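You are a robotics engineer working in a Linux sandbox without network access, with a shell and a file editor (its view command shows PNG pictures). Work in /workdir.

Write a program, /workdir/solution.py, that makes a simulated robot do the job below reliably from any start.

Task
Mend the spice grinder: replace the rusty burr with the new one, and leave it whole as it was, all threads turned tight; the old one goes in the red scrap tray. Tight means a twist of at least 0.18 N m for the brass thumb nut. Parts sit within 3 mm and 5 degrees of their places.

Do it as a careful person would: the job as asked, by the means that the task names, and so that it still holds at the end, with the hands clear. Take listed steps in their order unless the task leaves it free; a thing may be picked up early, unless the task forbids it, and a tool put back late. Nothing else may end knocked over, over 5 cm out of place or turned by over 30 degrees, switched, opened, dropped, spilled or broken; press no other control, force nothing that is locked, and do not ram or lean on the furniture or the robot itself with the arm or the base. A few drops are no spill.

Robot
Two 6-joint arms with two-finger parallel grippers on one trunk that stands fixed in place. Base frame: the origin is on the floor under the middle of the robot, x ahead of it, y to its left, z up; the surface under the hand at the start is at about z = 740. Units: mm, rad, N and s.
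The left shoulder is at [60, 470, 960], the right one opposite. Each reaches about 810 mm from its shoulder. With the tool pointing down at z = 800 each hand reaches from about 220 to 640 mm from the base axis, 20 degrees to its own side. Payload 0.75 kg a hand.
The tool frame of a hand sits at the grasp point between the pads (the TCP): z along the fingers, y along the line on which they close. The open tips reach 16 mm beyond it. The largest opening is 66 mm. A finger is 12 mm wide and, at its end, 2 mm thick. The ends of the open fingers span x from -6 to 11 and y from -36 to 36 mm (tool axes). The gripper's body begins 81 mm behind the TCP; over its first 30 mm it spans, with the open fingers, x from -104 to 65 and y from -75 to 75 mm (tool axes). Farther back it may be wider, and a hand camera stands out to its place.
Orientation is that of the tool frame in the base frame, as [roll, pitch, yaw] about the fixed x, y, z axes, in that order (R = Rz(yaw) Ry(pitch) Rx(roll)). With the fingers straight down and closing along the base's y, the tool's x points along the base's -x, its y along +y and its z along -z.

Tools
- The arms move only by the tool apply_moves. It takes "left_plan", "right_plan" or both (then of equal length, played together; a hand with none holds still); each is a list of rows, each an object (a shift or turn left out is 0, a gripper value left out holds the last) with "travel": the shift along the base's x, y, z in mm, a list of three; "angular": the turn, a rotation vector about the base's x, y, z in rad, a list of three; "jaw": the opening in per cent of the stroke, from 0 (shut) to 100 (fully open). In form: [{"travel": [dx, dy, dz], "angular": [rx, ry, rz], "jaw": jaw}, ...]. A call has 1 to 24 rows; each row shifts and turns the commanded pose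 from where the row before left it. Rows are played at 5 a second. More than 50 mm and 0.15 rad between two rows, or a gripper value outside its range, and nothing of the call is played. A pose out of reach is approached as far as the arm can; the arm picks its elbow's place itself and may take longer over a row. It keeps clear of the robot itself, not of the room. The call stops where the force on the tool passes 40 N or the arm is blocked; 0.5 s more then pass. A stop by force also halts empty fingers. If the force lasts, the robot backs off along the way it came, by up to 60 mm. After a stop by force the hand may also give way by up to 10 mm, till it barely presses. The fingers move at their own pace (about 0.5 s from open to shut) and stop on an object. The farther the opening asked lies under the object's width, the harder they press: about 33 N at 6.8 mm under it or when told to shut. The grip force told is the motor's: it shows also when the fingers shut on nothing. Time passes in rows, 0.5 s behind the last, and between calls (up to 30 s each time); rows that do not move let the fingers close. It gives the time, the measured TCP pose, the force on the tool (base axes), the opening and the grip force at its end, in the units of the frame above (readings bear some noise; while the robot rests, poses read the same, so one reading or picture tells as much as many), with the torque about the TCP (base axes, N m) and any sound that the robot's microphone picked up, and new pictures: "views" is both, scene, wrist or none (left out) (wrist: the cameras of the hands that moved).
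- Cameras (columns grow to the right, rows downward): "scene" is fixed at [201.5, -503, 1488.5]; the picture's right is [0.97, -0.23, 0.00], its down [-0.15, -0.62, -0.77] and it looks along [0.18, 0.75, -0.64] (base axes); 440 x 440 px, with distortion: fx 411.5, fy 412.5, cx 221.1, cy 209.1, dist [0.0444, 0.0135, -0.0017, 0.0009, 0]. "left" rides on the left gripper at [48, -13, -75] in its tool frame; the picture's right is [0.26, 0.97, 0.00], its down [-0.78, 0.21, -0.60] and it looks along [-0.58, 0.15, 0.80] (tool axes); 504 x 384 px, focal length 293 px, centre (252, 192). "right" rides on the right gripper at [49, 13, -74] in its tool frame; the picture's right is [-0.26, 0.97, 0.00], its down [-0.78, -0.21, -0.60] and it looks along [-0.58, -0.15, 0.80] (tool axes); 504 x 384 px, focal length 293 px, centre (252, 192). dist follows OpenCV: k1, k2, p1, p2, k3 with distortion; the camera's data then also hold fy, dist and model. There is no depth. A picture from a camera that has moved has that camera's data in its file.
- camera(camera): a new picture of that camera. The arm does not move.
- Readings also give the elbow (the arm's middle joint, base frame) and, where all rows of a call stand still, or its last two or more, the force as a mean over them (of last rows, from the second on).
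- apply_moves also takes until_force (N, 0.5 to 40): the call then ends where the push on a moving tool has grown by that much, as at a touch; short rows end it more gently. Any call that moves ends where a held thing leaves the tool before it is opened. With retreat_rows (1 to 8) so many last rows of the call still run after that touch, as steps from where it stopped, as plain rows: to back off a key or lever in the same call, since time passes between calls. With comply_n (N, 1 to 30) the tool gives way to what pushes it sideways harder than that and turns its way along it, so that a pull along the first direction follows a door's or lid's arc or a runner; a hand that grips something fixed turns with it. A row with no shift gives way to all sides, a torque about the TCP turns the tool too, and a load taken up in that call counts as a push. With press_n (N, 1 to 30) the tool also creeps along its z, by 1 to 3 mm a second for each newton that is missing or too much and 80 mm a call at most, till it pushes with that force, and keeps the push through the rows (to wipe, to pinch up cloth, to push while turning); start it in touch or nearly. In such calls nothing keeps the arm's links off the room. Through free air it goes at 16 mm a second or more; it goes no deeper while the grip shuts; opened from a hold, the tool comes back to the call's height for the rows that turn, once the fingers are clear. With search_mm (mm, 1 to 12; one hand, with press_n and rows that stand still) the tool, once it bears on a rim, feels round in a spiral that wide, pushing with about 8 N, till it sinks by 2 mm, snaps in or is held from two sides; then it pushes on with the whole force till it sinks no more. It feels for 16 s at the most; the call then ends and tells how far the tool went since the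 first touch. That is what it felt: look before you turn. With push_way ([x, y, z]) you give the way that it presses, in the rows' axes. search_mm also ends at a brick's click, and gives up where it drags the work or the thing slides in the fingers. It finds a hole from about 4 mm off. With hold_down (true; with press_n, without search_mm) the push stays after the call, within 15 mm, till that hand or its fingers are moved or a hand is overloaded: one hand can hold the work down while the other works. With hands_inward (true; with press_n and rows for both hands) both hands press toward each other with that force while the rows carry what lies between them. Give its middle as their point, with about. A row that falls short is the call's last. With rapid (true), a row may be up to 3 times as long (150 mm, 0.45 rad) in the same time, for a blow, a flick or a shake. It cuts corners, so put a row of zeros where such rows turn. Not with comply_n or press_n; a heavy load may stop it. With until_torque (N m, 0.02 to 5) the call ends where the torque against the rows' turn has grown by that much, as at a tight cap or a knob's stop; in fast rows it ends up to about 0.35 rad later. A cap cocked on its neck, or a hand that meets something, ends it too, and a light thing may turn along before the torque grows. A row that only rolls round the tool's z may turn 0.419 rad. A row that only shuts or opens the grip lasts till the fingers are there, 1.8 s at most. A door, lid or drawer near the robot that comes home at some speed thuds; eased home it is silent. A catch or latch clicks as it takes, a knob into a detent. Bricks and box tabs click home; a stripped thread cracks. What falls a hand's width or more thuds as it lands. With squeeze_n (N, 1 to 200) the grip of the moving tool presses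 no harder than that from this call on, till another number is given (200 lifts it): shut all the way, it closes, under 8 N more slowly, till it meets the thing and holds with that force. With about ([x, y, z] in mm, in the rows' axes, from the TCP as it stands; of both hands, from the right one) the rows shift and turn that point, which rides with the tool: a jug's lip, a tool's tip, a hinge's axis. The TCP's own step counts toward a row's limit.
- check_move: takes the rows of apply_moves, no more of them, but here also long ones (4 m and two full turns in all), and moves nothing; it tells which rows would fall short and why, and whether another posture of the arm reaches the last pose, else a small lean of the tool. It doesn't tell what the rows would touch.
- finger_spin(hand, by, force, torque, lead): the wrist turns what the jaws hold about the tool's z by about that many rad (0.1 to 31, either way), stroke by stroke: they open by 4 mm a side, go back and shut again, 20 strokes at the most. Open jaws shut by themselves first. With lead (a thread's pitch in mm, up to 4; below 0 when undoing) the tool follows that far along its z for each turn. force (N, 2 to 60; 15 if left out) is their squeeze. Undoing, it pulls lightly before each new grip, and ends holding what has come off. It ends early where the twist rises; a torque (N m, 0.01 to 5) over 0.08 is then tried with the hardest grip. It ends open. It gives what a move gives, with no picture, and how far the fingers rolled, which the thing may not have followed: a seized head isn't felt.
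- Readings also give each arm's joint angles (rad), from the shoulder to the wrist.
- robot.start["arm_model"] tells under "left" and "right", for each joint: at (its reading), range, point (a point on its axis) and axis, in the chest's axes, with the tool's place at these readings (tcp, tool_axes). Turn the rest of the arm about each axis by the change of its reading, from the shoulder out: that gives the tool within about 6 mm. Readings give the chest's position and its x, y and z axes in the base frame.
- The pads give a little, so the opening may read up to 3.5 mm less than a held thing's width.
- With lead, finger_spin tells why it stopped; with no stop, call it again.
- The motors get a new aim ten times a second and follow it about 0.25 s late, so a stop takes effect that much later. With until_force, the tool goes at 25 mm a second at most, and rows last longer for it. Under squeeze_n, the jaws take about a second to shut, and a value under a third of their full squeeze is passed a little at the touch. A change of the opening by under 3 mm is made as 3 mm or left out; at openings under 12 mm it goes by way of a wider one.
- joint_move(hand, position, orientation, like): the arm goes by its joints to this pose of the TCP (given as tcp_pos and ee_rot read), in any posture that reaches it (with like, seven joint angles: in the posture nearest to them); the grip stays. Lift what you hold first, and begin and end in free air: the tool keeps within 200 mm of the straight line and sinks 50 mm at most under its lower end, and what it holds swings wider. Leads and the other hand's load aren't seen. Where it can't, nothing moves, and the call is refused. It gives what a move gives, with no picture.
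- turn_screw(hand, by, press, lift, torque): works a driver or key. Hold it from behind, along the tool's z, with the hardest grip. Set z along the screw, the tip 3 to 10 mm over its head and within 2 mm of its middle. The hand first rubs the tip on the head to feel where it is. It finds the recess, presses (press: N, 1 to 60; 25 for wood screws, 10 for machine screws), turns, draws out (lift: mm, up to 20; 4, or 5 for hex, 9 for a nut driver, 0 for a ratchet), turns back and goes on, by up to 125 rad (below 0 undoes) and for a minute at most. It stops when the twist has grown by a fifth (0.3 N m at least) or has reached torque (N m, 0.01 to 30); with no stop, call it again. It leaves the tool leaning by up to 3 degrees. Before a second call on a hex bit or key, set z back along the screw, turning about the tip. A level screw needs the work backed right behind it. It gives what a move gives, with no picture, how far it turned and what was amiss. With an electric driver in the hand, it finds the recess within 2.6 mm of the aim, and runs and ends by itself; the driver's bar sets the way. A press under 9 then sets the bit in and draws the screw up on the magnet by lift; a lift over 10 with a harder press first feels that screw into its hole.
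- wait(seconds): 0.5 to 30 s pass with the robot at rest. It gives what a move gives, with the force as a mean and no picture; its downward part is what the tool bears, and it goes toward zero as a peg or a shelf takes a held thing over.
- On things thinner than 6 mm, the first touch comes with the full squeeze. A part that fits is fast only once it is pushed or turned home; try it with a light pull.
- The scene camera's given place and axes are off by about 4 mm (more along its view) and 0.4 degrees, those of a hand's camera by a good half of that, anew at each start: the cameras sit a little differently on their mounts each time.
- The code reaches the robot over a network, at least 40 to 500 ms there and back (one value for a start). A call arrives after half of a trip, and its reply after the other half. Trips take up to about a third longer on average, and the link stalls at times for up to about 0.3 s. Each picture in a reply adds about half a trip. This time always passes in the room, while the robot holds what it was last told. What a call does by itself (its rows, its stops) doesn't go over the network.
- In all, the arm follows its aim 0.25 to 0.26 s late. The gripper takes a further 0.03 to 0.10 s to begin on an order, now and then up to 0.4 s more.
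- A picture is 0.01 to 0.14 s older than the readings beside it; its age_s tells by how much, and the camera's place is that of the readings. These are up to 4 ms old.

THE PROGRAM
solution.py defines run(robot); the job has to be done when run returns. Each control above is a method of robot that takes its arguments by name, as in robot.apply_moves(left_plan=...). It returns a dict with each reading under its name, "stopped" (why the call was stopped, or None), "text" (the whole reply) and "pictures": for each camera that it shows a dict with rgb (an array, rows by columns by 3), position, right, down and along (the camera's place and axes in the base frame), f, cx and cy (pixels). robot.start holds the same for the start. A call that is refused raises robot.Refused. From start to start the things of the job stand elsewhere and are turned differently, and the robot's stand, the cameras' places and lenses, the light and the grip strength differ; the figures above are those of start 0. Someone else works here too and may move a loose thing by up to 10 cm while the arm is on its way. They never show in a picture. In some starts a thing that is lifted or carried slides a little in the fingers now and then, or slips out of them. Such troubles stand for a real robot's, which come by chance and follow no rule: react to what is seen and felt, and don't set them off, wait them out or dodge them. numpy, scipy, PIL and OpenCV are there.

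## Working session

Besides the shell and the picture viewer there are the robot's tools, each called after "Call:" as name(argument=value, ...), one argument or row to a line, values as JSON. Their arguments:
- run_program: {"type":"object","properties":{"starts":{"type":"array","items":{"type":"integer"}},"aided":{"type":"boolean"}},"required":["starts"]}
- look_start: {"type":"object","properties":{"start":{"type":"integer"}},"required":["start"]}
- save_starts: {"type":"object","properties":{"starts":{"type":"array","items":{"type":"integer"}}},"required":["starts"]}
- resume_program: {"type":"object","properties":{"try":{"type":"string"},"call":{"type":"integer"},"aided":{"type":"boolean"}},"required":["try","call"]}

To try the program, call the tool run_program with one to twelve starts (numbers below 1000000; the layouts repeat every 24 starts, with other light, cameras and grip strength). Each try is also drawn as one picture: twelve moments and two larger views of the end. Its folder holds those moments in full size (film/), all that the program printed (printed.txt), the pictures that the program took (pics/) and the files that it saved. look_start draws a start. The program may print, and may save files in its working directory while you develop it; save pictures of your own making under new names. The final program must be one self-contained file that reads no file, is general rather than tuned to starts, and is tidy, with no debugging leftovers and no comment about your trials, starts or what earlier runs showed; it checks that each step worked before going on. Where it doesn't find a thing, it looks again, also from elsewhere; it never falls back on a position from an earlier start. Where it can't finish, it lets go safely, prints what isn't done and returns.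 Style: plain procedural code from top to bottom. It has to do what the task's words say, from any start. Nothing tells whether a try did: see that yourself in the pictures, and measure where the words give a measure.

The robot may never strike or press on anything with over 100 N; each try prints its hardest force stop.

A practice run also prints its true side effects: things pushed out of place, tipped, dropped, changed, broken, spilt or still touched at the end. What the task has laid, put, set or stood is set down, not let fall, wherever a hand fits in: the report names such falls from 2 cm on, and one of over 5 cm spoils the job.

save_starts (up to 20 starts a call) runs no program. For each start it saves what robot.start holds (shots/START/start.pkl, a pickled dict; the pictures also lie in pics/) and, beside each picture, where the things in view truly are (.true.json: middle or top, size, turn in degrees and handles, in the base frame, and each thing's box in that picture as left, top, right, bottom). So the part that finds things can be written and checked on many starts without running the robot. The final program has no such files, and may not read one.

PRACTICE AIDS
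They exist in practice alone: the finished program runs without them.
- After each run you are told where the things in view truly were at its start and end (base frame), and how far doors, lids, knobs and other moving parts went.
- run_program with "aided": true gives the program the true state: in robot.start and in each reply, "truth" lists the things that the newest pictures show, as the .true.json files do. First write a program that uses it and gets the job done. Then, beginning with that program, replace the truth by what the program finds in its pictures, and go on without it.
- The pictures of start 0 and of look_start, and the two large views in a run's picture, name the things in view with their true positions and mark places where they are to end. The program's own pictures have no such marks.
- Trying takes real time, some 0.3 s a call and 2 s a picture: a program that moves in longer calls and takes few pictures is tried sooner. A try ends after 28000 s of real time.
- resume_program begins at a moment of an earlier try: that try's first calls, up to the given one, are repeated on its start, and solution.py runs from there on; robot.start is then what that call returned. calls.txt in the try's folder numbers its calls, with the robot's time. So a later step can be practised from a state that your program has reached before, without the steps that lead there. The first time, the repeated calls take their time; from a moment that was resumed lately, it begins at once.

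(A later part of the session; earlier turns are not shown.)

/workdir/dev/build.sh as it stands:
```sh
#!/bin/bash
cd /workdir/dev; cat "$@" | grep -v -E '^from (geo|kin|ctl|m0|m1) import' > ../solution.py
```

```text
truly, at the end (base frame, mm): spice grinder base middle [387.0, 150.0, 838.0], turned -22.0 degrees; new burr middle [571.0, -123.0, 758.0], turned 47.0 degrees; copper hopper middle [387.0, 151.0, 876.0], turned -23.0 degrees; grinder crank middle [429.0, 134.0, 930.0], turned -22.0 degrees; brass thumb nut middle [410.0, 147.0, 868.0], turned -63.0 degrees; rusty burr middle [386.0, 150.0, 858.0], turned -22.0 degrees; scrap top [470.0, -270.0, 744.0], turned -90.0 degrees; leaflet middle [681.0, 147.0, 873.0], turned -90.0 degrees; red scrap tray middle [470.0, -270.0, 755.0], turned -90.0 degrees
2 thumb nut [ 16.  41. 239.]
lost 172 thumb nut [ 16.  41. 239.]
lost 172 thumb nut [ 16.  41. 239.]
lost 172 thumb nut [ 16.  41. 239.]
lost 172 thumb nut [ 16.  41. 239.]
lost 172 thumb nut [ 16.  41. 239.]
lost 172 thumb nut [ 16.  41. 239.]
lost 172 thumb nut [ 16.  41. 239.]
lost 172 thumb nut [ 16.  41. 239.]
lost 172 thumb nut [ 16.  41. 239.]
lost 172 thumb nut [ 16.  41. 239.]
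lost 172 thumb nut [ 16.  41. 239.]
lost 172 thumb nut [ 16.  41. 239.]
lost 172 thumb nut [ 16.  41. 239.]
lost 172 thumb nut [ 16.  41. 239.]
lost 172 thumb nut [ 16.  41. 239.]
lost 172 thumb nut [ 16.  41. 239.]
lost 172 thumb nut [ 16.  41. 239.]
lost 172 thumb nut [ 16.  41. 239.]
lost 172 thumb nut [ 16.  41. 239.]
lost 172 thumb nut [ 16.  41. 239.]
lost 172 thumb nut [ 16.  41. 239.]
lost 172 thumb nut [ 16.  41. 239.]
lost 172 thumb nut [ 16.  41. 239.]
lost 172 thumb nut [ 16.  41. 239.]
lost 172 thumb nut [ 16.  41. 239.]
lost 172 thumb nut [ 16.  41. 239.]
lost 172 thumb nut [ 16.  41. 239.]
lost 172 thumb nut [ 16.  41. 239.]
lost 172 thumb nut [ 16.  41. 239.]
lost 172 thumb nut [ 16.  41. 239.]
lost 172 thumb nut [ 16.  41. 239.]
lost 172 thumb nut [ 16.  41. 239.]
lost 172 thumb nut [ 16.  41. 239.]
lost 172 thumb nut [ 16.  41. 239.]
lost 172 thumb nut [ 16.  41. 239.]
lost 172 thumb nut [ 16.  41. 239.]
lost 172 thumb nut [ 16.  41. 239.]
lost 172 thumb nut [ 16.  41. 239.]
lost 172 thumb nut [ 16.  41. 239.]
lost 172 thumb nut [ 16.  41. 239.]
lost 172 thumb nut [ 16.  41. 239.]
lost 172 thumb nut [ 16.  41. 239.]
lost 172 thumb nut [ 16.  41. 239.]
lost 172 thumb nut [ 16.  41. 239.]
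lost 172 thumb nut [ 16.  41. 239.]
lost 172 thumb nut [ 16.  41. 239.]
lost 172 thumb nut [ 16.  41. 239.]
lost 172 thumb nut [ 16.  41. 239.]
lost 172 thumb nut [ 16.  41. 239.]
lost 172 thumb nut [ 16.  41. 239.]
lost 172 thumb nut [ 16.  41. 239.]
lost 172 thumb nut [ 16.  41. 239.]
lost 172 thumb nut [ 16.  41. 239.]
lost 172 thumb nut [ 16.  41. 239.]
lost 172 thumb nut [ 16.  41. 239.]
lost 172 thumb nut [ 16.  41. 239.]
lost 172 thumb nut [ 16.  41. 239.]
lost 172 thumb nut [ 16.  41. 239.]
lost 172 thumb nut [ 16.  41. 239.]
lost 172 thumb nut [ 16.  41. 239.]
lost 172 thumb nut [ 16.  41. 239.]
lost 172 thumb nut [ 16.  41. 239.]
lost 172 thumb nut [ 16.  41. 239.]
lost 172 thumb nut [ 16.  41. 239.]
lost 172 thumb nut [ 16.  41. 239.]
lost 172 thumb nut [ 16.  41. 239.]
lost 172 thumb nut [ 16.  41. 239.]
EXC 172 RecursionError('maximum recursion depth exceeded')

start 62: the program ran to its end; ended at 315 s after 157 calls; force stops 0; side effects: none; picture: runs/030_start62/film.png
truly, at the start (base frame, mm): spice grinder base middle [473.0, 247.0, 838.0], turned -97.0 degrees; new burr middle [382.0, 25.0, 758.0], turned 74.0 degrees; copper hopper middle [473.0, 247.0, 876.0], turned -97.0 degrees; grinder crank middle [467.0, 203.0, 933.0], turned -97.0 degrees; brass thumb nut middle [473.0, 247.0, 934.0], turned -97.0 degrees; rusty burr middle [473.0, 247.0, 858.0], turned -97.0 degrees; scrap top [470.0, -220.0, 744.0], turned -90.0 degrees
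truly, at the end (base frame, mm): spice grinder base middle [473.0, 247.0, 838.0], turned -97.0 degrees; new burr middle [382.0, 25.0, 758.0], turned 74.0 degrees; copper hopper middle [473.0, 247.0, 876.0], turned -97.0 degrees; grinder crank middle [467.0, 202.0, 930.0], turned -96.0 degrees; brass thumb nut middle [482.0, 406.0, 750.0], turned 74.0 degrees; rusty burr middle [473.0, 246.0, 858.0], turned -97.0 degrees; scrap top [470.0, -220.0, 744.0], turned -90.0 degrees; leaflet middle [715.0, 54.0, 873.0], turned -100.0 degrees
7 thumb nut [  5. 152.  66.]
lost 157 thumb nut [  5. 152.  66.]
lost 157 thumb nut [  5. 152.  66.]
lost 157 thumb nut [  5. 152.  66.]
lost 157 thumb nut [  5. 152.  66.]
lost 157 thumb nut [  5. 152.  66.]
lost 157 thumb nut [  5. 152.  66.]
lost 157 thumb nut [  5. 152.  66.]
lost 157 thumb nut [  5. 152.  66.]
lost 157 thumb nut [  5. 152.  66.]
lost 157 thumb nut [  5. 152.  66.]
lost 157 thumb nut [  5. 152.  66.]
lost 157 thumb nut [  5. 152.  66.]
lost 157 thumb nut [  5. 152.  66.]
lost 157 thumb nut [  5. 152.  66.]
lost 157 thumb nut [  5. 152.  66.]
lost 157 thumb nut [  5. 152.  66.]
lost 157 thumb nut [  5. 152.  66.]
lost 157 thumb nut [  5. 152.  66.]
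lost 157 thumb nut [  5. 152.  66.]
lost 157 thumb nut [  5. 152.  66.]
lost 157 thumb nut [  5. 152.  66.]
lost 157 thumb nut [  5. 152.  66.]
lost 157 thumb nut [  5. 152.  66.]
lost 157 thumb nut [  5. 152.  66.]
lost 157 thumb nut [  5. 152.  66.]
lost 157 thumb nut [  5. 152.  66.]
lost 157 thumb nut [  5. 152.  66.]
lost 157 thumb nut [  5. 152.  66.]
lost 157 thumb nut [  5. 152.  66.]
lost 157 thumb nut [  5. 152.  66.]
lost 157 thumb nut [  5. 152.  66.]
lost 157 thumb nut [  5. 152.  66.]
lost 157 thumb nut [  5. 152.  66.]
lost 157 thumb nut [  5. 152.  66.]
lost 157 thumb nut [  5. 152.  66.]
lost 157 thumb nut [  5. 152.  66.]
lost 157 thumb nut [  5. 152.  66.]
lost 157 thumb nut [  5. 152.  66.]
lost 157 thumb nut [  5. 152.  66.]
lost 157 thumb nut [  5. 152.  66.]
lost 157 thumb nut [  5. 152.  66.]
lost 157 thumb nut [  5. 152.  66.]
lost 157 thumb nut [  5. 152.  66.]
lost 157 thumb nut [  5. 152.  66.]
lost 157 thumb nut [  5. 152.  66.]
lost 157 thumb nut [  5. 152.  66.]
lost 157 thumb nut [  5. 152.  66.]
lost 157 thumb nut [  5. 152.  66.]
lost 157 thumb nut [  5. 152.  66.]
lost 157 thumb nut [  5. 152.  66.]
lost 157 thumb nut [  5. 152.  66.]
lost 157 thumb nut [  5. 152.  66.]
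lost 157 thumb nut [  5. 152.  66.]
lost 157 thumb nut [  5. 152.  66.]
lost 157 thumb nut [  5. 152.  66.]
lost 157 thumb nut [  5. 152.  66.]
lost 157 thumb nut [  5. 152.  66.]
lost 157 thumb nut [  5. 152.  66.]
lost 157 thumb nut [  5. 152.  66.]
lost 157 thumb nut [  5. 152.  66.]
lost 157 thumb nut [  5. 152.  66.]
lost 157 thumb nut [  5. 152.  66.]
lost 157 thumb nut [  5. 152.  66.]
lost 157 thumb nut [  5. 152.  66.]
lost 157 thumb nut [  5. 152.  66.]
lost 157 thumb nut [  5. 152.  66.]
lost 157 thumb nut [  5. 152.  66.]
EXC 157 RecursionError('maximum recursion depth exceeded')

start 63: the program ran to its end; ended at 386 s after 171 calls; force stops 0; side effects: none; picture: runs/030_start63/film.png
truly, at the start (base frame, mm): spice grinder base middle [420.0, 157.0, 838.0], turned -137.0 degrees; new burr middle [319.0, 20.0, 758.0], turned -77.0 degrees; copper hopper middle [420.0, 157.0, 876.0], turned -137.0 degrees; grinder crank middle [387.0, 127.0, 933.0], turned -137.0 degrees; brass thumb nut middle [420.0, 157.0, 934.0], turned -137.0 degrees; rusty burr middle [420.0, 157.0, 858.0], turned -137.0 degrees; scrap top [520.0, -120.0, 744.0], turned -90.0 degrees; red scrap tray middle [520.0, -120.0, 755.0], turned -90.0 degrees
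truly, at the end (base frame, mm): spice grinder base middle [420.0, 157.0, 838.0], turned -137.0 degrees; new burr middle [319.0, 20.0, 758.0], turned -77.0 degrees; copper hopper middle [420.0, 158.0, 876.0], turned -137.0 degrees; grinder crank middle [386.0, 126.0, 930.0], turned -137.0 degrees; brass thumb nut middle [425.0, 178.0, 871.0], turned 27.0 degrees; rusty burr middle [420.0, 156.0, 858.0], turned -137.0 degrees; red scrap tray middle [520.0, -120.0, 755.0], turned -90.0 degrees
1 thumb nut [ 10.  49. 236.]
lost 171 thumb nut [ 10.  49. 236.]
lost 171 thumb nut [ 10.  49. 236.]
lost 171 thumb nut [ 10.  49. 236.]
lost 171 thumb nut [ 10.  49. 236.]
lost 171 thumb nut [ 10.  49. 236.]
lost 171 thumb nut [ 10.  49. 236.]
lost 171 thumb nut [ 10.  49. 236.]
lost 171 thumb nut [ 10.  49. 236.]
lost 171 thumb nut [ 10.  49. 236.]
lost 171 thumb nut [ 10.  49. 236.]
lost 171 thumb nut [ 10.  49. 236.]
lost 171 thumb nut [ 10.  49. 236.]
lost 171 thumb nut [ 10.  49. 236.]
lost 171 thumb nut [ 10.  49. 236.]
lost 171 thumb nut [ 10.  49. 236.]
lost 171 thumb nut [ 10.  49. 236.]
lost 171 thumb nut [ 10.  49. 236.]
lost 171 thumb nut [ 10.  49. 236.]
lost 171 thumb nut [ 10.  49. 236.]
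lost 171 thumb nut [ 10.  49. 236.]
lost 171 thumb nut [ 10.  49. 236.]
lost 171 thumb nut [ 10.  49. 236.]
lost 171 thumb nut [ 10.  49. 236.]
lost 171 thumb nut [ 10.  49. 236.]
lost 171 thumb nut [ 10.  49. 236.]
lost 171 thumb nut [ 10.  49. 236.]
lost 171 thumb nut [ 10.  49. 236.]
lost 171 thumb nut [ 10.  49. 236.]
lost 171 thumb nut [ 10.  49. 236.]
lost 171 thumb nut [ 10.  49. 236.]
lost 171 thumb nut [ 10.  49. 236.]
lost 171 thumb nut [ 10.  49. 236.]
lost 171 thumb nut [ 10.  49. 236.]
lost 171 thumb nut [ 10.  49. 236.]
lost 171 thumb nut [ 10.  49. 236.]
lost 171 thumb nut [ 10.  49. 236.]
lost 171 thumb nut [ 10.  49. 236.]
lost 171 thumb nut [ 10.  49. 236.]
lost 171 thumb nut [ 10.  49. 236.]
lost 171 thumb nut [ 10.  49. 236.]
lost 171 thumb nut [ 10.  49. 236.]
lost 171 thumb nut [ 10.  49. 236.]
lost 171 thumb nut [ 10.  49. 236.]
lost 171 thumb nut [ 10.  49. 236.]
lost 171 thumb nut [ 10.  49. 236.]
lost 171 thumb nut [ 10.  49. 236.]
lost 171 thumb nut [ 10.  49. 236.]
lost 171 thumb nut [ 10.  49. 236.]
lost 171 thumb nut [ 10.  49. 236.]
lost 171 thumb nut [ 10.  49. 236.]
lost 171 thumb nut [ 10.  49. 236.]
lost 171 thumb nut [ 10.  49. 236.]
lost 171 thumb nut [ 10.  49. 236.]
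lost 171 thumb nut [ 10.  49. 236.]
lost 171 thumb nut [ 10.  49. 236.]
lost 171 thumb nut [ 10.  49. 236.]
lost 171 thumb nut [ 10.  49. 236.]
lost 171 thumb nut [ 10.  49. 236.]
lost 171 thumb nut [ 10.  49. 236.]
lost 171 thumb nut [ 10.  49. 236.]
lost 171 thumb nut [ 10.  49. 236.]
lost 171 thumb nut [ 10.  49. 236.]
lost 171 thumb nut [ 10.  49. 236.]
lost 171 thumb nut [ 10.  49. 236.]
lost 171 thumb nut [ 10.  49. 236.]
lost 171 thumb nut [ 10.  49. 236.]
lost 171 thumb nut [ 10.  49. 236.]
EXC 171 RecursionError('maximum recursion depth exceeded')

start 64: the program ran to its end; ended at 330 s after 163 calls; force stops 0; side effects: none; picture: runs/030_start64/film.png
truly, at the start (base frame, mm): spice grinder base middle [511.0, 160.0, 838.0], turned -108.0 degrees; new burr middle [506.0, 14.0, 758.0], turned 44.0 degrees; copper hopper middle [511.0, 160.0, 876.0], turned -108.0 degrees; grinder crank middle [498.0, 119.0, 933.0], turned -108.0 degrees; brass thumb nut middle [511.0, 160.0, 934.0], turned -108.0 degrees; rusty burr middle [511.0, 160.0, 858.0], turned -108.0 degrees; scrap top [403.0, -195.0, 744.0], turned -15.0 degrees; red scrap tray middle [403.0, -195.0, 755.0], turned -15.0 degrees
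truly, at the end (base frame, mm): spice grinder base middle [511.0, 160.0, 838.0], turned -108.0 degrees; new burr middle [506.0, 14.0, 758.0], turned 44.0 degrees; copper hopper middle [511.0, 161.0, 876.0], turned -108.0 degrees; grinder crank middle [497.0, 116.0, 930.0], turned -108.0 degrees; brass thumb nut middle [503.0, 180.0, 867.0], turned 64.0 degrees; rusty burr middle [511.0, 160.0, 858.0], turned -108.0 degrees; scrap top [403.0, -195.0, 744.0], turned -15.0 degrees; leaflet middle [768.0, 239.0, 873.0], turned -97.0 degrees
3 thumb nut [-21.  74. 222.]
lost 163 thumb nut [-21.  74. 222.]
lost 163 thumb nut [-21.  74. 222.]
lost 163 thumb nut [-21.  74. 222.]
lost 163 thumb nut [-21.  74. 222.]
lost 163 thumb nut [-21.  74. 222.]
lost 163 thumb nut [-21.  74. 222.]
lost 163 thumb nut [-21.  74. 222.]
lost 163 thumb nut [-21.  74. 222.]
lost 163 thumb nut [-21.  74. 222.]
lost 163 thumb nut [-21.  74. 222.]
lost 163 thumb nut [-21.  74. 222.]
lost 163 thumb nut [-21.  74. 222.]
lost 163 thumb nut [-21.  74. 222.]
lost 163 thumb nut [-21.  74. 222.]
lost 163 thumb nut [-21.  74. 222.]
lost 163 thumb nut [-21.  74. 222.]
lost 163 thumb nut [-21.  74. 222.]
lost 163 thumb nut [-21.  74. 222.]
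lost 163 thumb nut [-21.  74. 222.]
lost 163 thumb nut [-21.  74. 222.]
lost 163 thumb nut [-21.  74. 222.]
lost 163 thumb nut [-21.  74. 222.]
lost 163 thumb nut [-21.  74. 222.]
lost 163 thumb nut [-21.  74. 222.]
lost 163 thumb nut [-21.  74. 222.]
lost 163 thumb nut [-21.  74. 222.]
lost 163 thumb nut [-21.  74. 222.]
lost 163 thumb nut [-21.  74. 222.]
lost 163 thumb nut [-21.  74. 222.]
lost 163 thumb nut [-21.  74. 222.]
lost 163 thumb nut [-21.  74. 222.]
lost 163 thumb nut [-21.  74. 222.]
lost 163 thumb nut [-21.  74. 222.]
lost 163 thumb nut [-21.  74. 222.]
lost 163 thumb nut [-21.  74. 222.]
lost 163 thumb nut [-21.  74. 222.]
lost 163 thumb nut [-21.  74. 222.]
lost 163 thumb nut [-21.  74. 222.]
lost 163 thumb nut [-21.  74. 222.]
lost 163 thumb nut [-21.  74. 222.]
lost 163 thumb nut [-21.  74. 222.]
lost 163 thumb nut [-21.  74. 222.]
lost 163 thumb nut [-21.  74. 222.]
lost 163 thumb nut [-21.  74. 222.]
lost 163 thumb nut [-21.  74. 222.]
lost 163 thumb nut [-21.  74. 222.]
lost 163 thumb nut [-21.  74. 222.]
lost 163 thumb nut [-21.  74. 222.]
lost 163 thumb nut [-21.  74. 222.]
lost 163 thumb nut [-21.  74. 222.]
lost 163 thumb nut [-21.  74. 222.]
lost 163 thumb nut [-21.  74. 222.]
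lost 163 thumb nut [-21.  74. 222.]
lost 163 thumb nut [-21.  74. 222.]
lost 163 thumb nut [-21.  74. 222.]
lost 163 thumb nut [-21.  74. 222.]
lost 163 thumb nut [-21.  74. 222.]
lost 163 thumb nut [-21.  74. 222.]
lost 163 thumb nut [-21.  74. 222.]
lost 163 thumb nut [-21.  74. 222.]
lost 163 thumb nut [-21.  74. 222.]
lost 163 thumb nut [-21.  74. 222.]
lost 163 thumb nut [-21.  74. 222.]
lost 163 thumb nut [-21.  74. 222.]
lost 163 thumb nut [-21.  74. 222.]
lost 163 thumb nut [-21.  74. 222.]
lost 163 thumb nut [-21.  74. 222.]
EXC 163 RecursionError('maximum recursion depth exceeded')

start 65: the program ran to its end; ended at 319 s after 169 calls; force stops 0; side effects: none; picture: runs/030_start65/film.png
truly, at the start (base frame, mm): spice grinder base middle [484.0, 281.0, 838.0], turned -18.0 degrees; new burr middle [420.0, -74.0, 758.0], turned 92.0 degrees; copper hopper middle [484.0, 281.0, 876.0], turned -18.0 degrees; grinder crank middle [526.0, 267.0, 933.0], turned -18.0 degrees; brass thumb nut middle [484.0, 281.0, 934.0], turned -18.0 degrees; rusty burr middle [484.0, 281.0, 858.0], turned -18.0 degrees; scrap top [411.0, 69.0, 744.0], turned -103.0 degrees
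truly, at the end (base frame, mm): spice grinder base middle [484.0, 281.0, 838.0], turned -18.0 degrees; new burr middle [420.0, -74.0, 758.0], turned 92.0 degrees; copper hopper middle [484.0, 281.0, 876.0], turned -19.0 degrees; grinder crank middle [527.0, 267.0, 930.0], turned -18.0 degrees; brass thumb nut middle [637.0, 496.0, 753.0], turned -131.0 degrees; rusty burr middle [484.0, 281.0, 858.0], turned -18.0 degrees; scrap top [411.0, 69.0, 744.0], turned -103.0 degrees; red scrap tray middle [411.0, 69.0, 755.0], turned -103.0 degrees; leaflet middle [782.0, 190.0, 873.0], turned -103.0 degrees
9 thumb nut [ -2.  87. 239.]
lost 169 thumb nut [ -2.  87. 239.]
lost 169 thumb nut [ -2.  87. 239.]
lost 169 thumb nut [ -2.  87. 239.]
lost 169 thumb nut [ -2.  87. 239.]
lost 169 thumb nut [ -2.  87. 239.]
lost 169 thumb nut [ -2.  87. 239.]
lost 169 thumb nut [ -2.  87. 239.]
lost 169 thumb nut [ -2.  87. 239.]
lost 169 thumb nut [ -2.  87. 239.]
lost 169 thumb nut [ -2.  87. 239.]
lost 169 thumb nut [ -2.  87. 239.]
lost 169 thumb nut [ -2.  87. 239.]
lost 169 thumb nut [ -2.  87. 239.]
lost 169 thumb nut [ -2.  87. 239.]
lost 169 thumb nut [ -2.  87. 239.]
lost 169 thumb nut [ -2.  87. 239.]
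lost 169 thumb nut [ -2.  87. 239.]
lost 169 thumb nut [ -2.  87. 239.]
lost 169 thumb nut [ -2.  87. 239.]
lost 169 thumb nut [ -2.  87. 239.]
lost 169 thumb nut [ -2.  87. 239.]
lost 169 thumb nut [ -2.  87. 239.]
lost 169 thumb nut [ -2.  87. 239.]
lost 169 thumb nut [ -2.  87. 239.]
lost 169 thumb nut [ -2.  87. 239.]
lost 169 thumb nut [ -2.  87. 239.]
lost 169 thumb nut [ -2.  87. 239.]
lost 169 thumb nut [ -2.  87. 239.]
lost 169 thumb nut [ -2.  87. 239.]
lost 169 thumb nut [ -2.  87. 239.]
lost 169 thumb nut [ -2.  87. 239.]
lost 169 thumb nut [ -2.  87. 239.]
lost 169 thumb nut [ -2.  87. 239.]
lost 169 thumb nut [ -2.  87. 239.]
lost 169 thumb nut [ -2.  87. 239.]
lost 169 thumb nut [ -2.  87. 239.]
lost 169 thumb nut [ -2.  87. 239.]
lost 169 thumb nut [ -2.  87. 239.]
lost 169 thumb nut [ -2.  87. 239.]
lost 169 thumb nut [ -2.  87. 239.]
lost 169 thumb nut [ -2.  87. 239.]
lost 169 thumb nut [ -2.  87. 239.]
lost 169 thumb nut [ -2.  87. 239.]
lost 169 thumb nut [ -2.  87. 239.]
lost 169 thumb nut [ -2.  87. 239.]
lost 169 thumb nut [ -2.  87. 239.]
lost 169 thumb nut [ -2.  87. 239.]
lost 169 thumb nut [ -2.  87. 239.]
lost 169 thumb nut [ -2.  87. 239.]
lost 169 thumb nut [ -2.  87. 239.]
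lost 169 thumb nut [ -2.  87. 239.]
lost 169 thumb nut [ -2.  87. 239.]
lost 169 thumb nut [ -2.  87. 239.]
lost 169 thumb nut [ -2.  87. 239.]
lost 169 thumb nut [ -2.  87. 239.]
lost 169 thumb nut [ -2.  87. 239.]
lost 169 thumb nut [ -2.  87. 239.]
lost 169 thumb nut [ -2.  87. 239.]
lost 169 thumb nut [ -2.  87. 239.]
lost 169 thumb nut [ -2.  87. 239.]
lost 169 thumb nut [ -2.  87. 239.]
lost 169 thumb nut [ -2.  87. 239.]
lost 169 thumb nut [ -2.  87. 239.]
lost 169 thumb nut [ -2.  87. 239.]
lost 169 thumb nut [ -2.  87. 239.]
lost 169 thumb nut [ -2.  87. 239.]
lost 169 thumb nut [ -2.  87. 239.]
EXC 169 RecursionError('maximum recursion depth exceeded')

start 66: the program ran to its end; ended at 356 s after 199 calls; force stops 0; side effects: none; picture: runs/030_start66/film.png
truly, at the start (base frame, mm): spice grinder base middle [434.0, 86.0, 838.0], turned -122.0 degrees; new burr middle [536.0, -54.0, 758.0], turned 108.0 degrees; copper hopper middle [434.0, 86.0, 876.0], turned -122.0 degrees; grinder crank middle [411.0, 49.0, 933.0], turned -122.0 degrees; brass thumb nut middle [434.0, 86.0, 934.0], turned -122.0 degrees; rusty burr middle [434.0, 86.0, 858.0], turned -122.0 degrees; scrap top [520.0, -220.0, 744.0], turned -90.0 degrees; red scrap tray middle [520.0, -220.0, 755.0], turned -90.0 degrees
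truly, at the end (base frame, mm): spice grinder base middle [434.0, 86.0, 838.0], turned -122.0 degrees; new burr middle [536.0, -54.0, 758.0], turned 108.0 degrees; copper hopper middle [434.0, 86.0, 876.0], turned -122.0 degrees; grinder crank middle [410.0, 47.0, 930.0], turned -121.0 degrees; brass thumb nut middle [552.0, 524.0, 750.0], turned 177.0 degrees; rusty burr middle [434.0, 86.0, 858.0], turned -122.0 degrees; scrap top [520.0, -220.0, 744.0], turned -90.0 degrees; leaflet middle [700.0, 262.0, 873.0], turned -101.0 degrees
9 thumb nut [ -4. 118. 187.]
lost 199 thumb nut [ -4. 118. 187.]
lost 199 thumb nut [ -4. 118. 187.]
lost 199 thumb nut [ -4. 118. 187.]
lost 199 thumb nut [ -4. 118. 187.]
lost 199 thumb nut [ -4. 118. 187.]
lost 199 thumb nut [ -4. 118. 187.]
lost 199 thumb nut [ -4. 118. 187.]
lost 199 thumb nut [ -4. 118. 187.]
lost 199 thumb nut [ -4. 118. 187.]
lost 199 thumb nut [ -4. 118. 187.]
lost 199 thumb nut [ -4. 118. 187.]
lost 199 thumb nut [ -4. 118. 187.]
lost 199 thumb nut [ -4. 118. 187.]
lost 199 thumb nut [ -4. 118. 187.]
lost 199 thumb nut [ -4. 118. 187.]
lost 199 thumb nut [ -4. 118. 187.]
lost 199 thumb nut [ -4. 118. 187.]
lost 199 thumb nut [ -4. 118. 187.]
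lost 199 thumb nut [ -4. 118. 187.]
lost 199 thumb nut [ -4. 118. 187.]
lost 199 thumb nut [ -4. 118. 187.]
lost 199 thumb nut [ -4. 118. 187.]
lost 199 thumb nut [ -4. 118. 187.]
lost 199 thumb nut [ -4. 118. 187.]
lost 199 thumb nut [ -4. 118. 187.]
lost 199 thumb nut [ -4. 118. 187.]
lost 199 thumb nut [ -4. 118. 187.]
lost 199 thumb nut [ -4. 118. 187.]
lost 199 thumb nut [ -4. 118. 187.]
lost 199 thumb nut [ -4. 118. 187.]
lost 199 thumb nut [ -4. 118. 187.]
lost 199 thumb nut [ -4. 118. 187.]
lost 199 thumb nut [ -4. 118. 187.]
lost 199 thumb nut [ -4. 118. 187.]
lost 199 thumb nut [ -4. 118. 187.]
lost 199 thumb nut [ -4. 118. 187.]
lost 199 thumb nut [ -4. 118. 187.]
lost 199 thumb nut [ -4. 118. 187.]
lost 199 thumb nut [ -4. 118. 187.]
lost 199 thumb nut [ -4. 118. 187.]
lost 199 thumb nut [ -4. 118. 187.]
lost 199 thumb nut [ -4. 118. 187.]
lost 199 thumb nut [ -4. 118. 187.]
lost 199 thumb nut [ -4. 118. 187.]
lost 199 thumb nut [ -4. 118. 187.]
lost 199 thumb nut [ -4. 118. 187.]
lost 199 thumb nut [ -4. 118. 187.]
lost 199 thumb nut [ -4. 118. 187.]
lost 199 thumb nut [ -4. 118. 187.]
lost 199 thumb nut [ -4. 118. 187.]
lost 199 thumb nut [ -4. 118. 187.]
lost 199 thumb nut [ -4. 118. 187.]
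lost 199 thumb nut [ -4. 118. 187.]
lost 199 thumb nut [ -4. 118. 187.]
lost 199 thumb nut [ -4. 118. 187.]
lost 199 thumb nut [ -4. 118. 187.]
lost 199 thumb nut [ -4. 118. 187.]
lost 199 thumb nut [ -4. 118. 187.]
lost 199 thumb nut [ -4. 118. 187.]
lost 199 thumb nut [ -4. 118. 187.]
lost 199 thumb nut [ -4. 118. 187.]
lost 199 thumb nut [ -4. 118. 187.]
lost 199 thumb nut [ -4. 118. 187.]
lost 199 thumb nut [ -4. 118. 187.]
lost 199 thumb nut [ -4. 118. 187.]
lost 199 thumb nut [ -4. 118. 187.]
lost 199 thumb nut [ -4. 118. 187.]
EXC 199 RecursionError('maximum recursion depth exceeded')

start 67: the program ran to its end; ended at 350 s after 158 calls; force stops 0; side effects: none; picture: runs/030_start67/film.png
truly, at the start (base frame, mm): spice grinder base middle [538.0, 287.0, 838.0], turned -124.0 degrees; new burr middle [481.0, 137.0, 758.0], turned -91.0 degrees; copper hopper middle [538.0, 287.0, 876.0], turned -124.0 degrees; grinder crank middle [514.0, 251.0, 933.0], turned -124.0 degrees; brass thumb nut middle [538.0, 287.0, 934.0], turned -124.0 degrees; rusty burr middle [538.0, 287.0, 858.0], turned -124.0 degrees; scrap top [506.0, -1.0, 744.0], turned 7.0 degrees
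truly, at the end (base frame, mm): spice grinder base middle [538.0, 287.0, 838.0], turned -124.0 degrees; new burr middle [481.0, 137.0, 758.0], turned -91.0 degrees; copper hopper middle [538.0, 287.0, 876.0], turned -124.0 degrees; grinder crank middle [513.0, 249.0, 930.0], turned -124.0 degrees; rusty burr middle [538.0, 287.0, 858.0], turned -124.0 degrees; scrap top [506.0, -1.0, 744.0], turned 7.0 degrees; leaflet middle [831.0, 268.0, 873.0], turned -80.0 degrees; red scrap tray middle [506.0, -1.0, 755.0], turned 7.0 degrees
8 thumb nut [-66. -35. 234.]
lost 158 thumb nut [-66. -35. 234.]
lost 158 thumb nut [-66. -35. 234.]
lost 158 thumb nut [-66. -35. 234.]
lost 158 thumb nut [-66. -35. 234.]
lost 158 thumb nut [-66. -35. 234.]
lost 158 thumb nut [-66. -35. 234.]
lost 158 thumb nut [-66. -35. 234.]
lost 158 thumb nut [-66. -35. 234.]
lost 158 thumb nut [-66. -35. 234.]
lost 158 thumb nut [-66. -35. 234.]
lost 158 thumb nut [-66. -35. 234.]
lost 158 thumb nut [-66. -35. 234.]
lost 158 thumb nut [-66. -35. 234.]
lost 158 thumb nut [-66. -35. 234.]
lost 158 thumb nut [-66. -35. 234.]
lost 158 thumb nut [-66. -35. 234.]
lost 158 thumb nut [-66. -35. 234.]
lost 158 thumb nut [-66. -35. 234.]
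lost 158 thumb nut [-66. -35. 234.]
lost 158 thumb nut [-66. -35. 234.]
lost 158 thumb nut [-66. -35. 234.]
lost 158 thumb nut [-66. -35. 234.]
lost 158 thumb nut [-66. -35. 234.]
lost 158 thumb nut [-66. -35. 234.]
lost 158 thumb nut [-66. -35. 234.]
lost 158 thumb nut [-66. -35. 234.]
lost 158 thumb nut [-66. -35. 234.]
lost 158 thumb nut [-66. -35. 234.]
lost 158 thumb nut [-66. -35. 234.]
lost 158 thumb nut [-66. -35. 234.]
lost 158 thumb nut [-66. -35. 234.]
lost 158 thumb nut [-66. -35. 234.]
lost 158 thumb nut [-66. -35. 234.]
lost 158 thumb nut [-66. -35. 234.]
lost 158 thumb nut [-66. -35. 234.]
lost 158 thumb nut [-66. -35. 234.]
lost 158 thumb nut [-66. -35. 234.]
lost 158 thumb nut [-66. -35. 234.]
lost 158 thumb nut [-66. -35. 234.]
lost 158 thumb nut [-66. -35. 234.]
lost 158 thumb nut [-66. -35. 234.]
lost 158 thumb nut [-66. -35. 234.]
lost 158 thumb nut [-66. -35. 234.]
lost 158 thumb nut [-66. -35. 234.]
lost 158 thumb nut [-66. -35. 234.]
lost 158 thumb nut [-66. -35. 234.]
lost 158 thumb nut [-66. -35. 234.]
lost 158 thumb nut [-66. -35. 234.]
lost 158 thumb nut [-66. -35. 234.]
lost 158 thumb nut [-66. -35. 234.]
lost 158 thumb nut [-66. -35. 234.]
lost 158 thumb nut [-66. -35. 234.]
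lost 158 thumb nut [-66. -35. 234.]
lost 158 thumb nut [-66. -35. 234.]
lost 158 thumb nut [-66. -35. 234.]
lost 158 thumb nut [-66. -35. 234.]
lost 158 thumb nut [-66. -35. 234.]
lost 158 thumb nut [-66. -35. 234.]
lost 158 thumb nut [-66. -35. 234.]
lost 158 thumb nut [-66. -35. 234.]
lost 158 thumb nut [-66. -35. 234.]
lost 158 thumb nut [-66. -35. 234.]
lost 158 thumb nut [-66. -35. 234.]
lost 158 thumb nut [-66. -35. 234.]
lost 158 thumb nut [-66. -35. 234.]
lost 158 thumb nut [-66. -35. 234.]
lost 158 thumb nut [-66. -35. 234.]
EXC 158 RecursionError('maximum recursion depth exceeded')

start 68: the program ran to its end; ended at 355 s after 188 calls; force stops 0; side effects: sg crank on the floor; picture: runs/030_start68/film.png
truly, at the start (base frame, mm): spice grinder base middle [396.0, 62.0, 838.0], turned -142.0 degrees; new burr middle [537.0, -82.0, 758.0], turned -112.0 degrees; copper hopper middle [396.0, 62.0, 876.0], turned -142.0 degrees; grinder crank middle [362.0, 35.0, 933.0], turned -142.0 degrees; brass thumb nut middle [396.0, 62.0, 934.0], turned -142.0 degrees; rusty burr middle [396.0, 62.0, 858.0], turned -142.0 degrees; scrap top [463.0, -229.0, 744.0], turned 98.0 degrees; red scrap tray middle [463.0, -229.0, 755.0], turned 98.0 degrees
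truly, at the end (base frame, mm): spice grinder base middle [396.0, 62.0, 838.0], turned -142.0 degrees; new burr middle [537.0, -82.0, 758.0], turned -112.0 degrees; copper hopper middle [397.0, 62.0, 876.0], turned -141.0 degrees; brass thumb nut middle [435.0, 258.0, 750.0], turned -76.0 degrees; rusty burr middle [396.0, 62.0, 858.0], turned -142.0 degrees; scrap top [463.0, -229.0, 744.0], turned 98.0 degrees
3. 204.]
lost 188 crank [ 14.  73. 204.]
lost 188 crank [ 14.  73. 204.]
lost 188 crank [ 14.  73. 204.]
lost 188 crank [ 14.  73. 204.]
lost 188 crank [ 14.  73. 204.]
lost 188 crank [ 14.  73. 204.]
lost 188 crank [ 14.  73. 204.]
lost 188 crank [ 14.  73. 204.]
lost 188 crank [ 14.  73. 204.]
lost 188 crank [ 14.  73. 204.]
lost 188 crank [ 14.  73. 204.]
lost 188 crank [ 14.  73. 204.]
lost 188 crank [ 14.  73. 204.]
lost 188 crank [ 14.  73. 204.]
lost 188 crank [ 14.  73. 204.]
lost 188 crank [ 14.  73. 204.]
lost 188 crank [ 14.  73. 204.]
lost 188 crank [ 14.  73. 204.]
lost 188 crank [ 14.  73. 204.]
lost 188 crank [ 14.  73. 204.]
lost 188 crank [ 14.  73. 204.]
lost 188 crank [ 14.  73. 204.]
lost 188 crank [ 14.  73. 204.]
lost 188 crank [ 14.  73. 204.]
lost 188 crank [ 14.  73. 204.]
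lost 188 crank [ 14.  73. 204.]
lost 188 crank [ 14.  73. 204.]
lost 188 crank [ 14.  73. 204.]
lost 188 crank [ 14.  73. 204.]
lost 188 crank [ 14.  73. 204.]
lost 188 crank [ 14.  73. 204.]
lost 188 crank [ 14.  73. 204.]
lost 188 crank [ 14.  73. 204.]
lost 188 crank [ 14.  73. 204.]
lost 188 crank [ 14.  73. 204.]
lost 188 crank [ 14.  73. 204.]
lost 188 crank [ 14.  73. 204.]
lost 188 crank [ 14.  73. 204.]
lost 188 crank [ 14.  73. 204.]
lost 188 crank [ 14.  73. 204.]
lost 188 crank [ 14.  73. 204.]
lost 188 crank [ 14.  73. 204.]
lost 188 crank [ 14.  73. 204.]
lost 188 crank [ 14.  73. 204.]
lost 188 crank [ 14.  73. 204.]
lost 188 crank [ 14.  73. 204.]
lost 188 crank [ 14.  73. 204.]
lost 188 crank [ 14.  73. 204.]
lost 188 crank [ 14.  73. 204.]
lost 188 crank [ 14.  73. 204.]
lost 188 crank [ 14.  73. 204.]
lost 188 crank [ 14.  73. 204.]
lost 188 crank [ 14.  73. 204.]
lost 188 crank [ 14.  73. 204.]
lost 188 crank [ 14.  73. 204.]
lost 188 crank [ 14.  73. 204.]
lost 188 crank [ 14.  73. 204.]
lost 188 crank [ 14.  73. 204.]
lost 188 crank [ 14.  73. 204.]
lost 188 crank [ 14.  73. 204.]
lost 188 crank [ 14.  73. 204.]
lost 188 crank [ 14.  73. 204.]
lost 188 crank [ 14.  73. 204.]
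lost 188 crank [ 14.  73. 204.]
lost 188 crank [ 14.  73. 204.]
lost 188 crank [ 14.  73. 204.]
lost 188 crank [ 14.  73. 204.]
lost 188 crank [ 14.  73. 204.]
lost 188 crank [ 14.  73. 204.]
lost 188 crank [ 14.  73. 204.]
lost 188 crank [ 14.  73. 204.]
lost 188 crank [ 14.  73. 204.]
lost 188 crank [ 14.  73. 204.]
lost 188 crank [ 14.  73. 204.]
lost 188 crank [ 14.  73. 204.]
lost 188 crank [ 14.  73. 204.]
EXC 188 RecursionError('maximum recursion depth exceeded')

start 69: the program ran to its end; ended at 454 s after 222 calls; force stops 0; side effects: none; picture: runs/030_start69/film.png
truly, at the start (base frame, mm): spice grinder base middle [474.0, 194.0, 838.0], turned -155.0 degrees; new burr middle [489.0, 39.0, 758.0], turned -77.0 degrees; copper hopper middle [474.0, 194.0, 876.0], turned -155.0 degrees; grinder crank middle [434.0, 176.0, 933.0], turned -155.0 degrees; brass thumb nut middle [474.0, 194.0, 934.0], turned -155.0 degrees; rusty burr middle [474.0, 194.0, 858.0], turned -155.0 degrees; scrap top [544.0, -92.0, 744.0], turned 25.0 degrees; red scrap tray middle [544.0, -92.0, 755.0], turned 25.0 degrees
truly, at the end (base frame, mm): spice grinder base middle [474.0, 194.0, 838.0], turned -155.0 degrees; new burr middle [489.0, 39.0, 758.0], turned -77.0 degrees; copper hopper middle [478.0, 216.0, 896.0], turned -160.0 degrees; grinder crank middle [421.0, 582.0, 761.0], turned -163.0 degrees; brass thumb nut middle [477.0, 401.0, 750.0], turned -72.0 degrees; rusty burr middle [474.0, 194.0, 858.0], turned -155.0 degrees; scrap top [544.0, -92.0, 744.0], turned 25.0 degrees; red scrap tray middle [544.0, -92.0, 755.0], turned 25.0 degrees
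ost 222 hopper [ 35. 111. 205.]
lost 222 hopper [ 35. 111. 205.]
lost 222 hopper [ 35. 111. 205.]
lost 222 hopper [ 35. 111. 205.]
lost 222 hopper [ 35. 111. 205.]
lost 222 hopper [ 35. 111. 205.]
lost 222 hopper [ 35. 111. 205.]
lost 222 hopper [ 35. 111. 205.]
lost 222 hopper [ 35. 111. 205.]
lost 222 hopper [ 35. 111. 205.]
lost 222 hopper [ 35. 111. 205.]
lost 222 hopper [ 35. 111. 205.]
lost 222 hopper [ 35. 111. 205.]
lost 222 hopper [ 35. 111. 205.]
lost 222 hopper [ 35. 111. 205.]
lost 222 hopper [ 35. 111. 205.]
lost 222 hopper [ 35. 111. 205.]
lost 222 hopper [ 35. 111. 205.]
lost 222 hopper [ 35. 111. 205.]
lost 222 hopper [ 35. 111. 205.]
lost 222 hopper [ 35. 111. 205.]
lost 222 hopper [ 35. 111. 205.]
lost 222 hopper [ 35. 111. 205.]
lost 222 hopper [ 35. 111. 205.]
lost 222 hopper [ 35. 111. 205.]
lost 222 hopper [ 35. 111. 205.]
lost 222 hopper [ 35. 111. 205.]
lost 222 hopper [ 35. 111. 205.]
lost 222 hopper [ 35. 111. 205.]
lost 222 hopper [ 35. 111. 205.]
lost 222 hopper [ 35. 111. 205.]
lost 222 hopper [ 35. 111. 205.]
lost 222 hopper [ 35. 111. 205.]
lost 222 hopper [ 35. 111. 205.]
lost 222 hopper [ 35. 111. 205.]
lost 222 hopper [ 35. 111. 205.]
lost 222 hopper [ 35. 111. 205.]
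lost 222 hopper [ 35. 111. 205.]
lost 222 hopper [ 35. 111. 205.]
lost 222 hopper [ 35. 111. 205.]
lost 222 hopper [ 35. 111. 205.]
lost 222 hopper [ 35. 111. 205.]
lost 222 hopper [ 35. 111. 205.]
lost 222 hopper [ 35. 111. 205.]
lost 222 hopper [ 35. 111. 205.]
lost 222 hopper [ 35. 111. 205.]
lost 222 hopper [ 35. 111. 205.]
lost 222 hopper [ 35. 111. 205.]
lost 222 hopper [ 35. 111. 205.]
lost 222 hopper [ 35. 111. 205.]
lost 222 hopper [ 35. 111. 205.]
lost 222 hopper [ 35. 111. 205.]
lost 222 hopper [ 35. 111. 205.]
lost 222 hopper [ 35. 111. 205.]
lost 222 hopper [ 35. 111. 205.]
lost 222 hopper [ 35. 111. 205.]
lost 222 hopper [ 35. 111. 205.]
lost 222 hopper [ 35. 111. 205.]
lost 222 hopper [ 35. 111. 205.]
lost 222 hopper [ 35. 111. 205.]
lost 222 hopper [ 35. 111. 205.]
lost 222 hopper [ 35. 111. 205.]
lost 222 hopper [ 35. 111. 205.]
lost 222 hopper [ 35. 111. 205.]
lost 222 hopper [ 35. 111. 205.]
lost 222 hopper [ 35. 111. 205.]
lost 222 hopper [ 35. 111. 205.]
lost 222 hopper [ 35. 111. 205.]
lost 222 hopper [ 35. 111. 205.]
lost 222 hopper [ 35. 111. 205.]
lost 222 hopper [ 35. 111. 205.]
lost 222 hopper [ 35. 111. 205.]
lost 222 hopper [ 35. 111. 205.]
lost 222 hopper [ 35. 111. 205.]
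EXC 222 RecursionError('maximum recursion depth exceeded')
```

```bash
cd /workdir; ls; ls src; wc -l src/*.py; cat src/build.sh; ls runs | tail -30
```

```text
__pycache__
crop.py
dev
extract.py
extract2.py
extract3.py
final.py
inhand.py
lg.sh
mont.py
off.py
ov.py
ov0.py
pics
resid.py
runs
scale.py
shots
solution.py
src
src_v1
src_v2
src_v3
start0
tbl.py
a_geo.py
b_parts.py
build.sh
c_arm.py
d_see.py
e_plan.py
f_find.py
g_hand.py
h_shaft.py
i_job.py
lib.py
x1.py
x2.py
x3.py
x4.py
x5.py
x6.py
xdrop.py
xfull.py
xrun.py
z_dev.py
   228 src/a_geo.py
   128 src/b_parts.py
   206 src/c_arm.py
   201 src/d_see.py
    99 src/e_plan.py
   322 src/f_find.py
   224 src/g_hand.py
   179 src/h_shaft.py
   108 src/i_job.py
  1695 src/lib.py
     3 src/x1.py
    12 src/x2.py
    24 src/x3.py
    27 src/x4.py
    22 src/x5.py
     5 src/x6.py
    43 src/xdrop.py
     4 src/xfull.py
    17 src/xrun.py
   108 src/z_dev.py
  3655 total
#!/bin/bash
cd /workdir/src; cat [a-y]_*.py > lib.py; if [ -n "$1" ]; then cat lib.py z_dev.py "$@" > ../solution.py; else cp lib.py ../solution.py; fi; python3 -m pyflakes ../solution.py 2>/dev/null; python3 -m py_compile ../solution.py
027_start53
027_start54
027_start55
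027_start56
027_start57
028_start40
029_start58
029_start59
029_start60
029_start61
029_start62
029_start63
029_start64
029_start65
029_start66
029_start67
029_start68
029_start69
030_start58
030_start59
030_start60
030_start61
030_start62
030_start63
030_start64
030_start65
030_start66
030_start67
030_start68
030_start69
```

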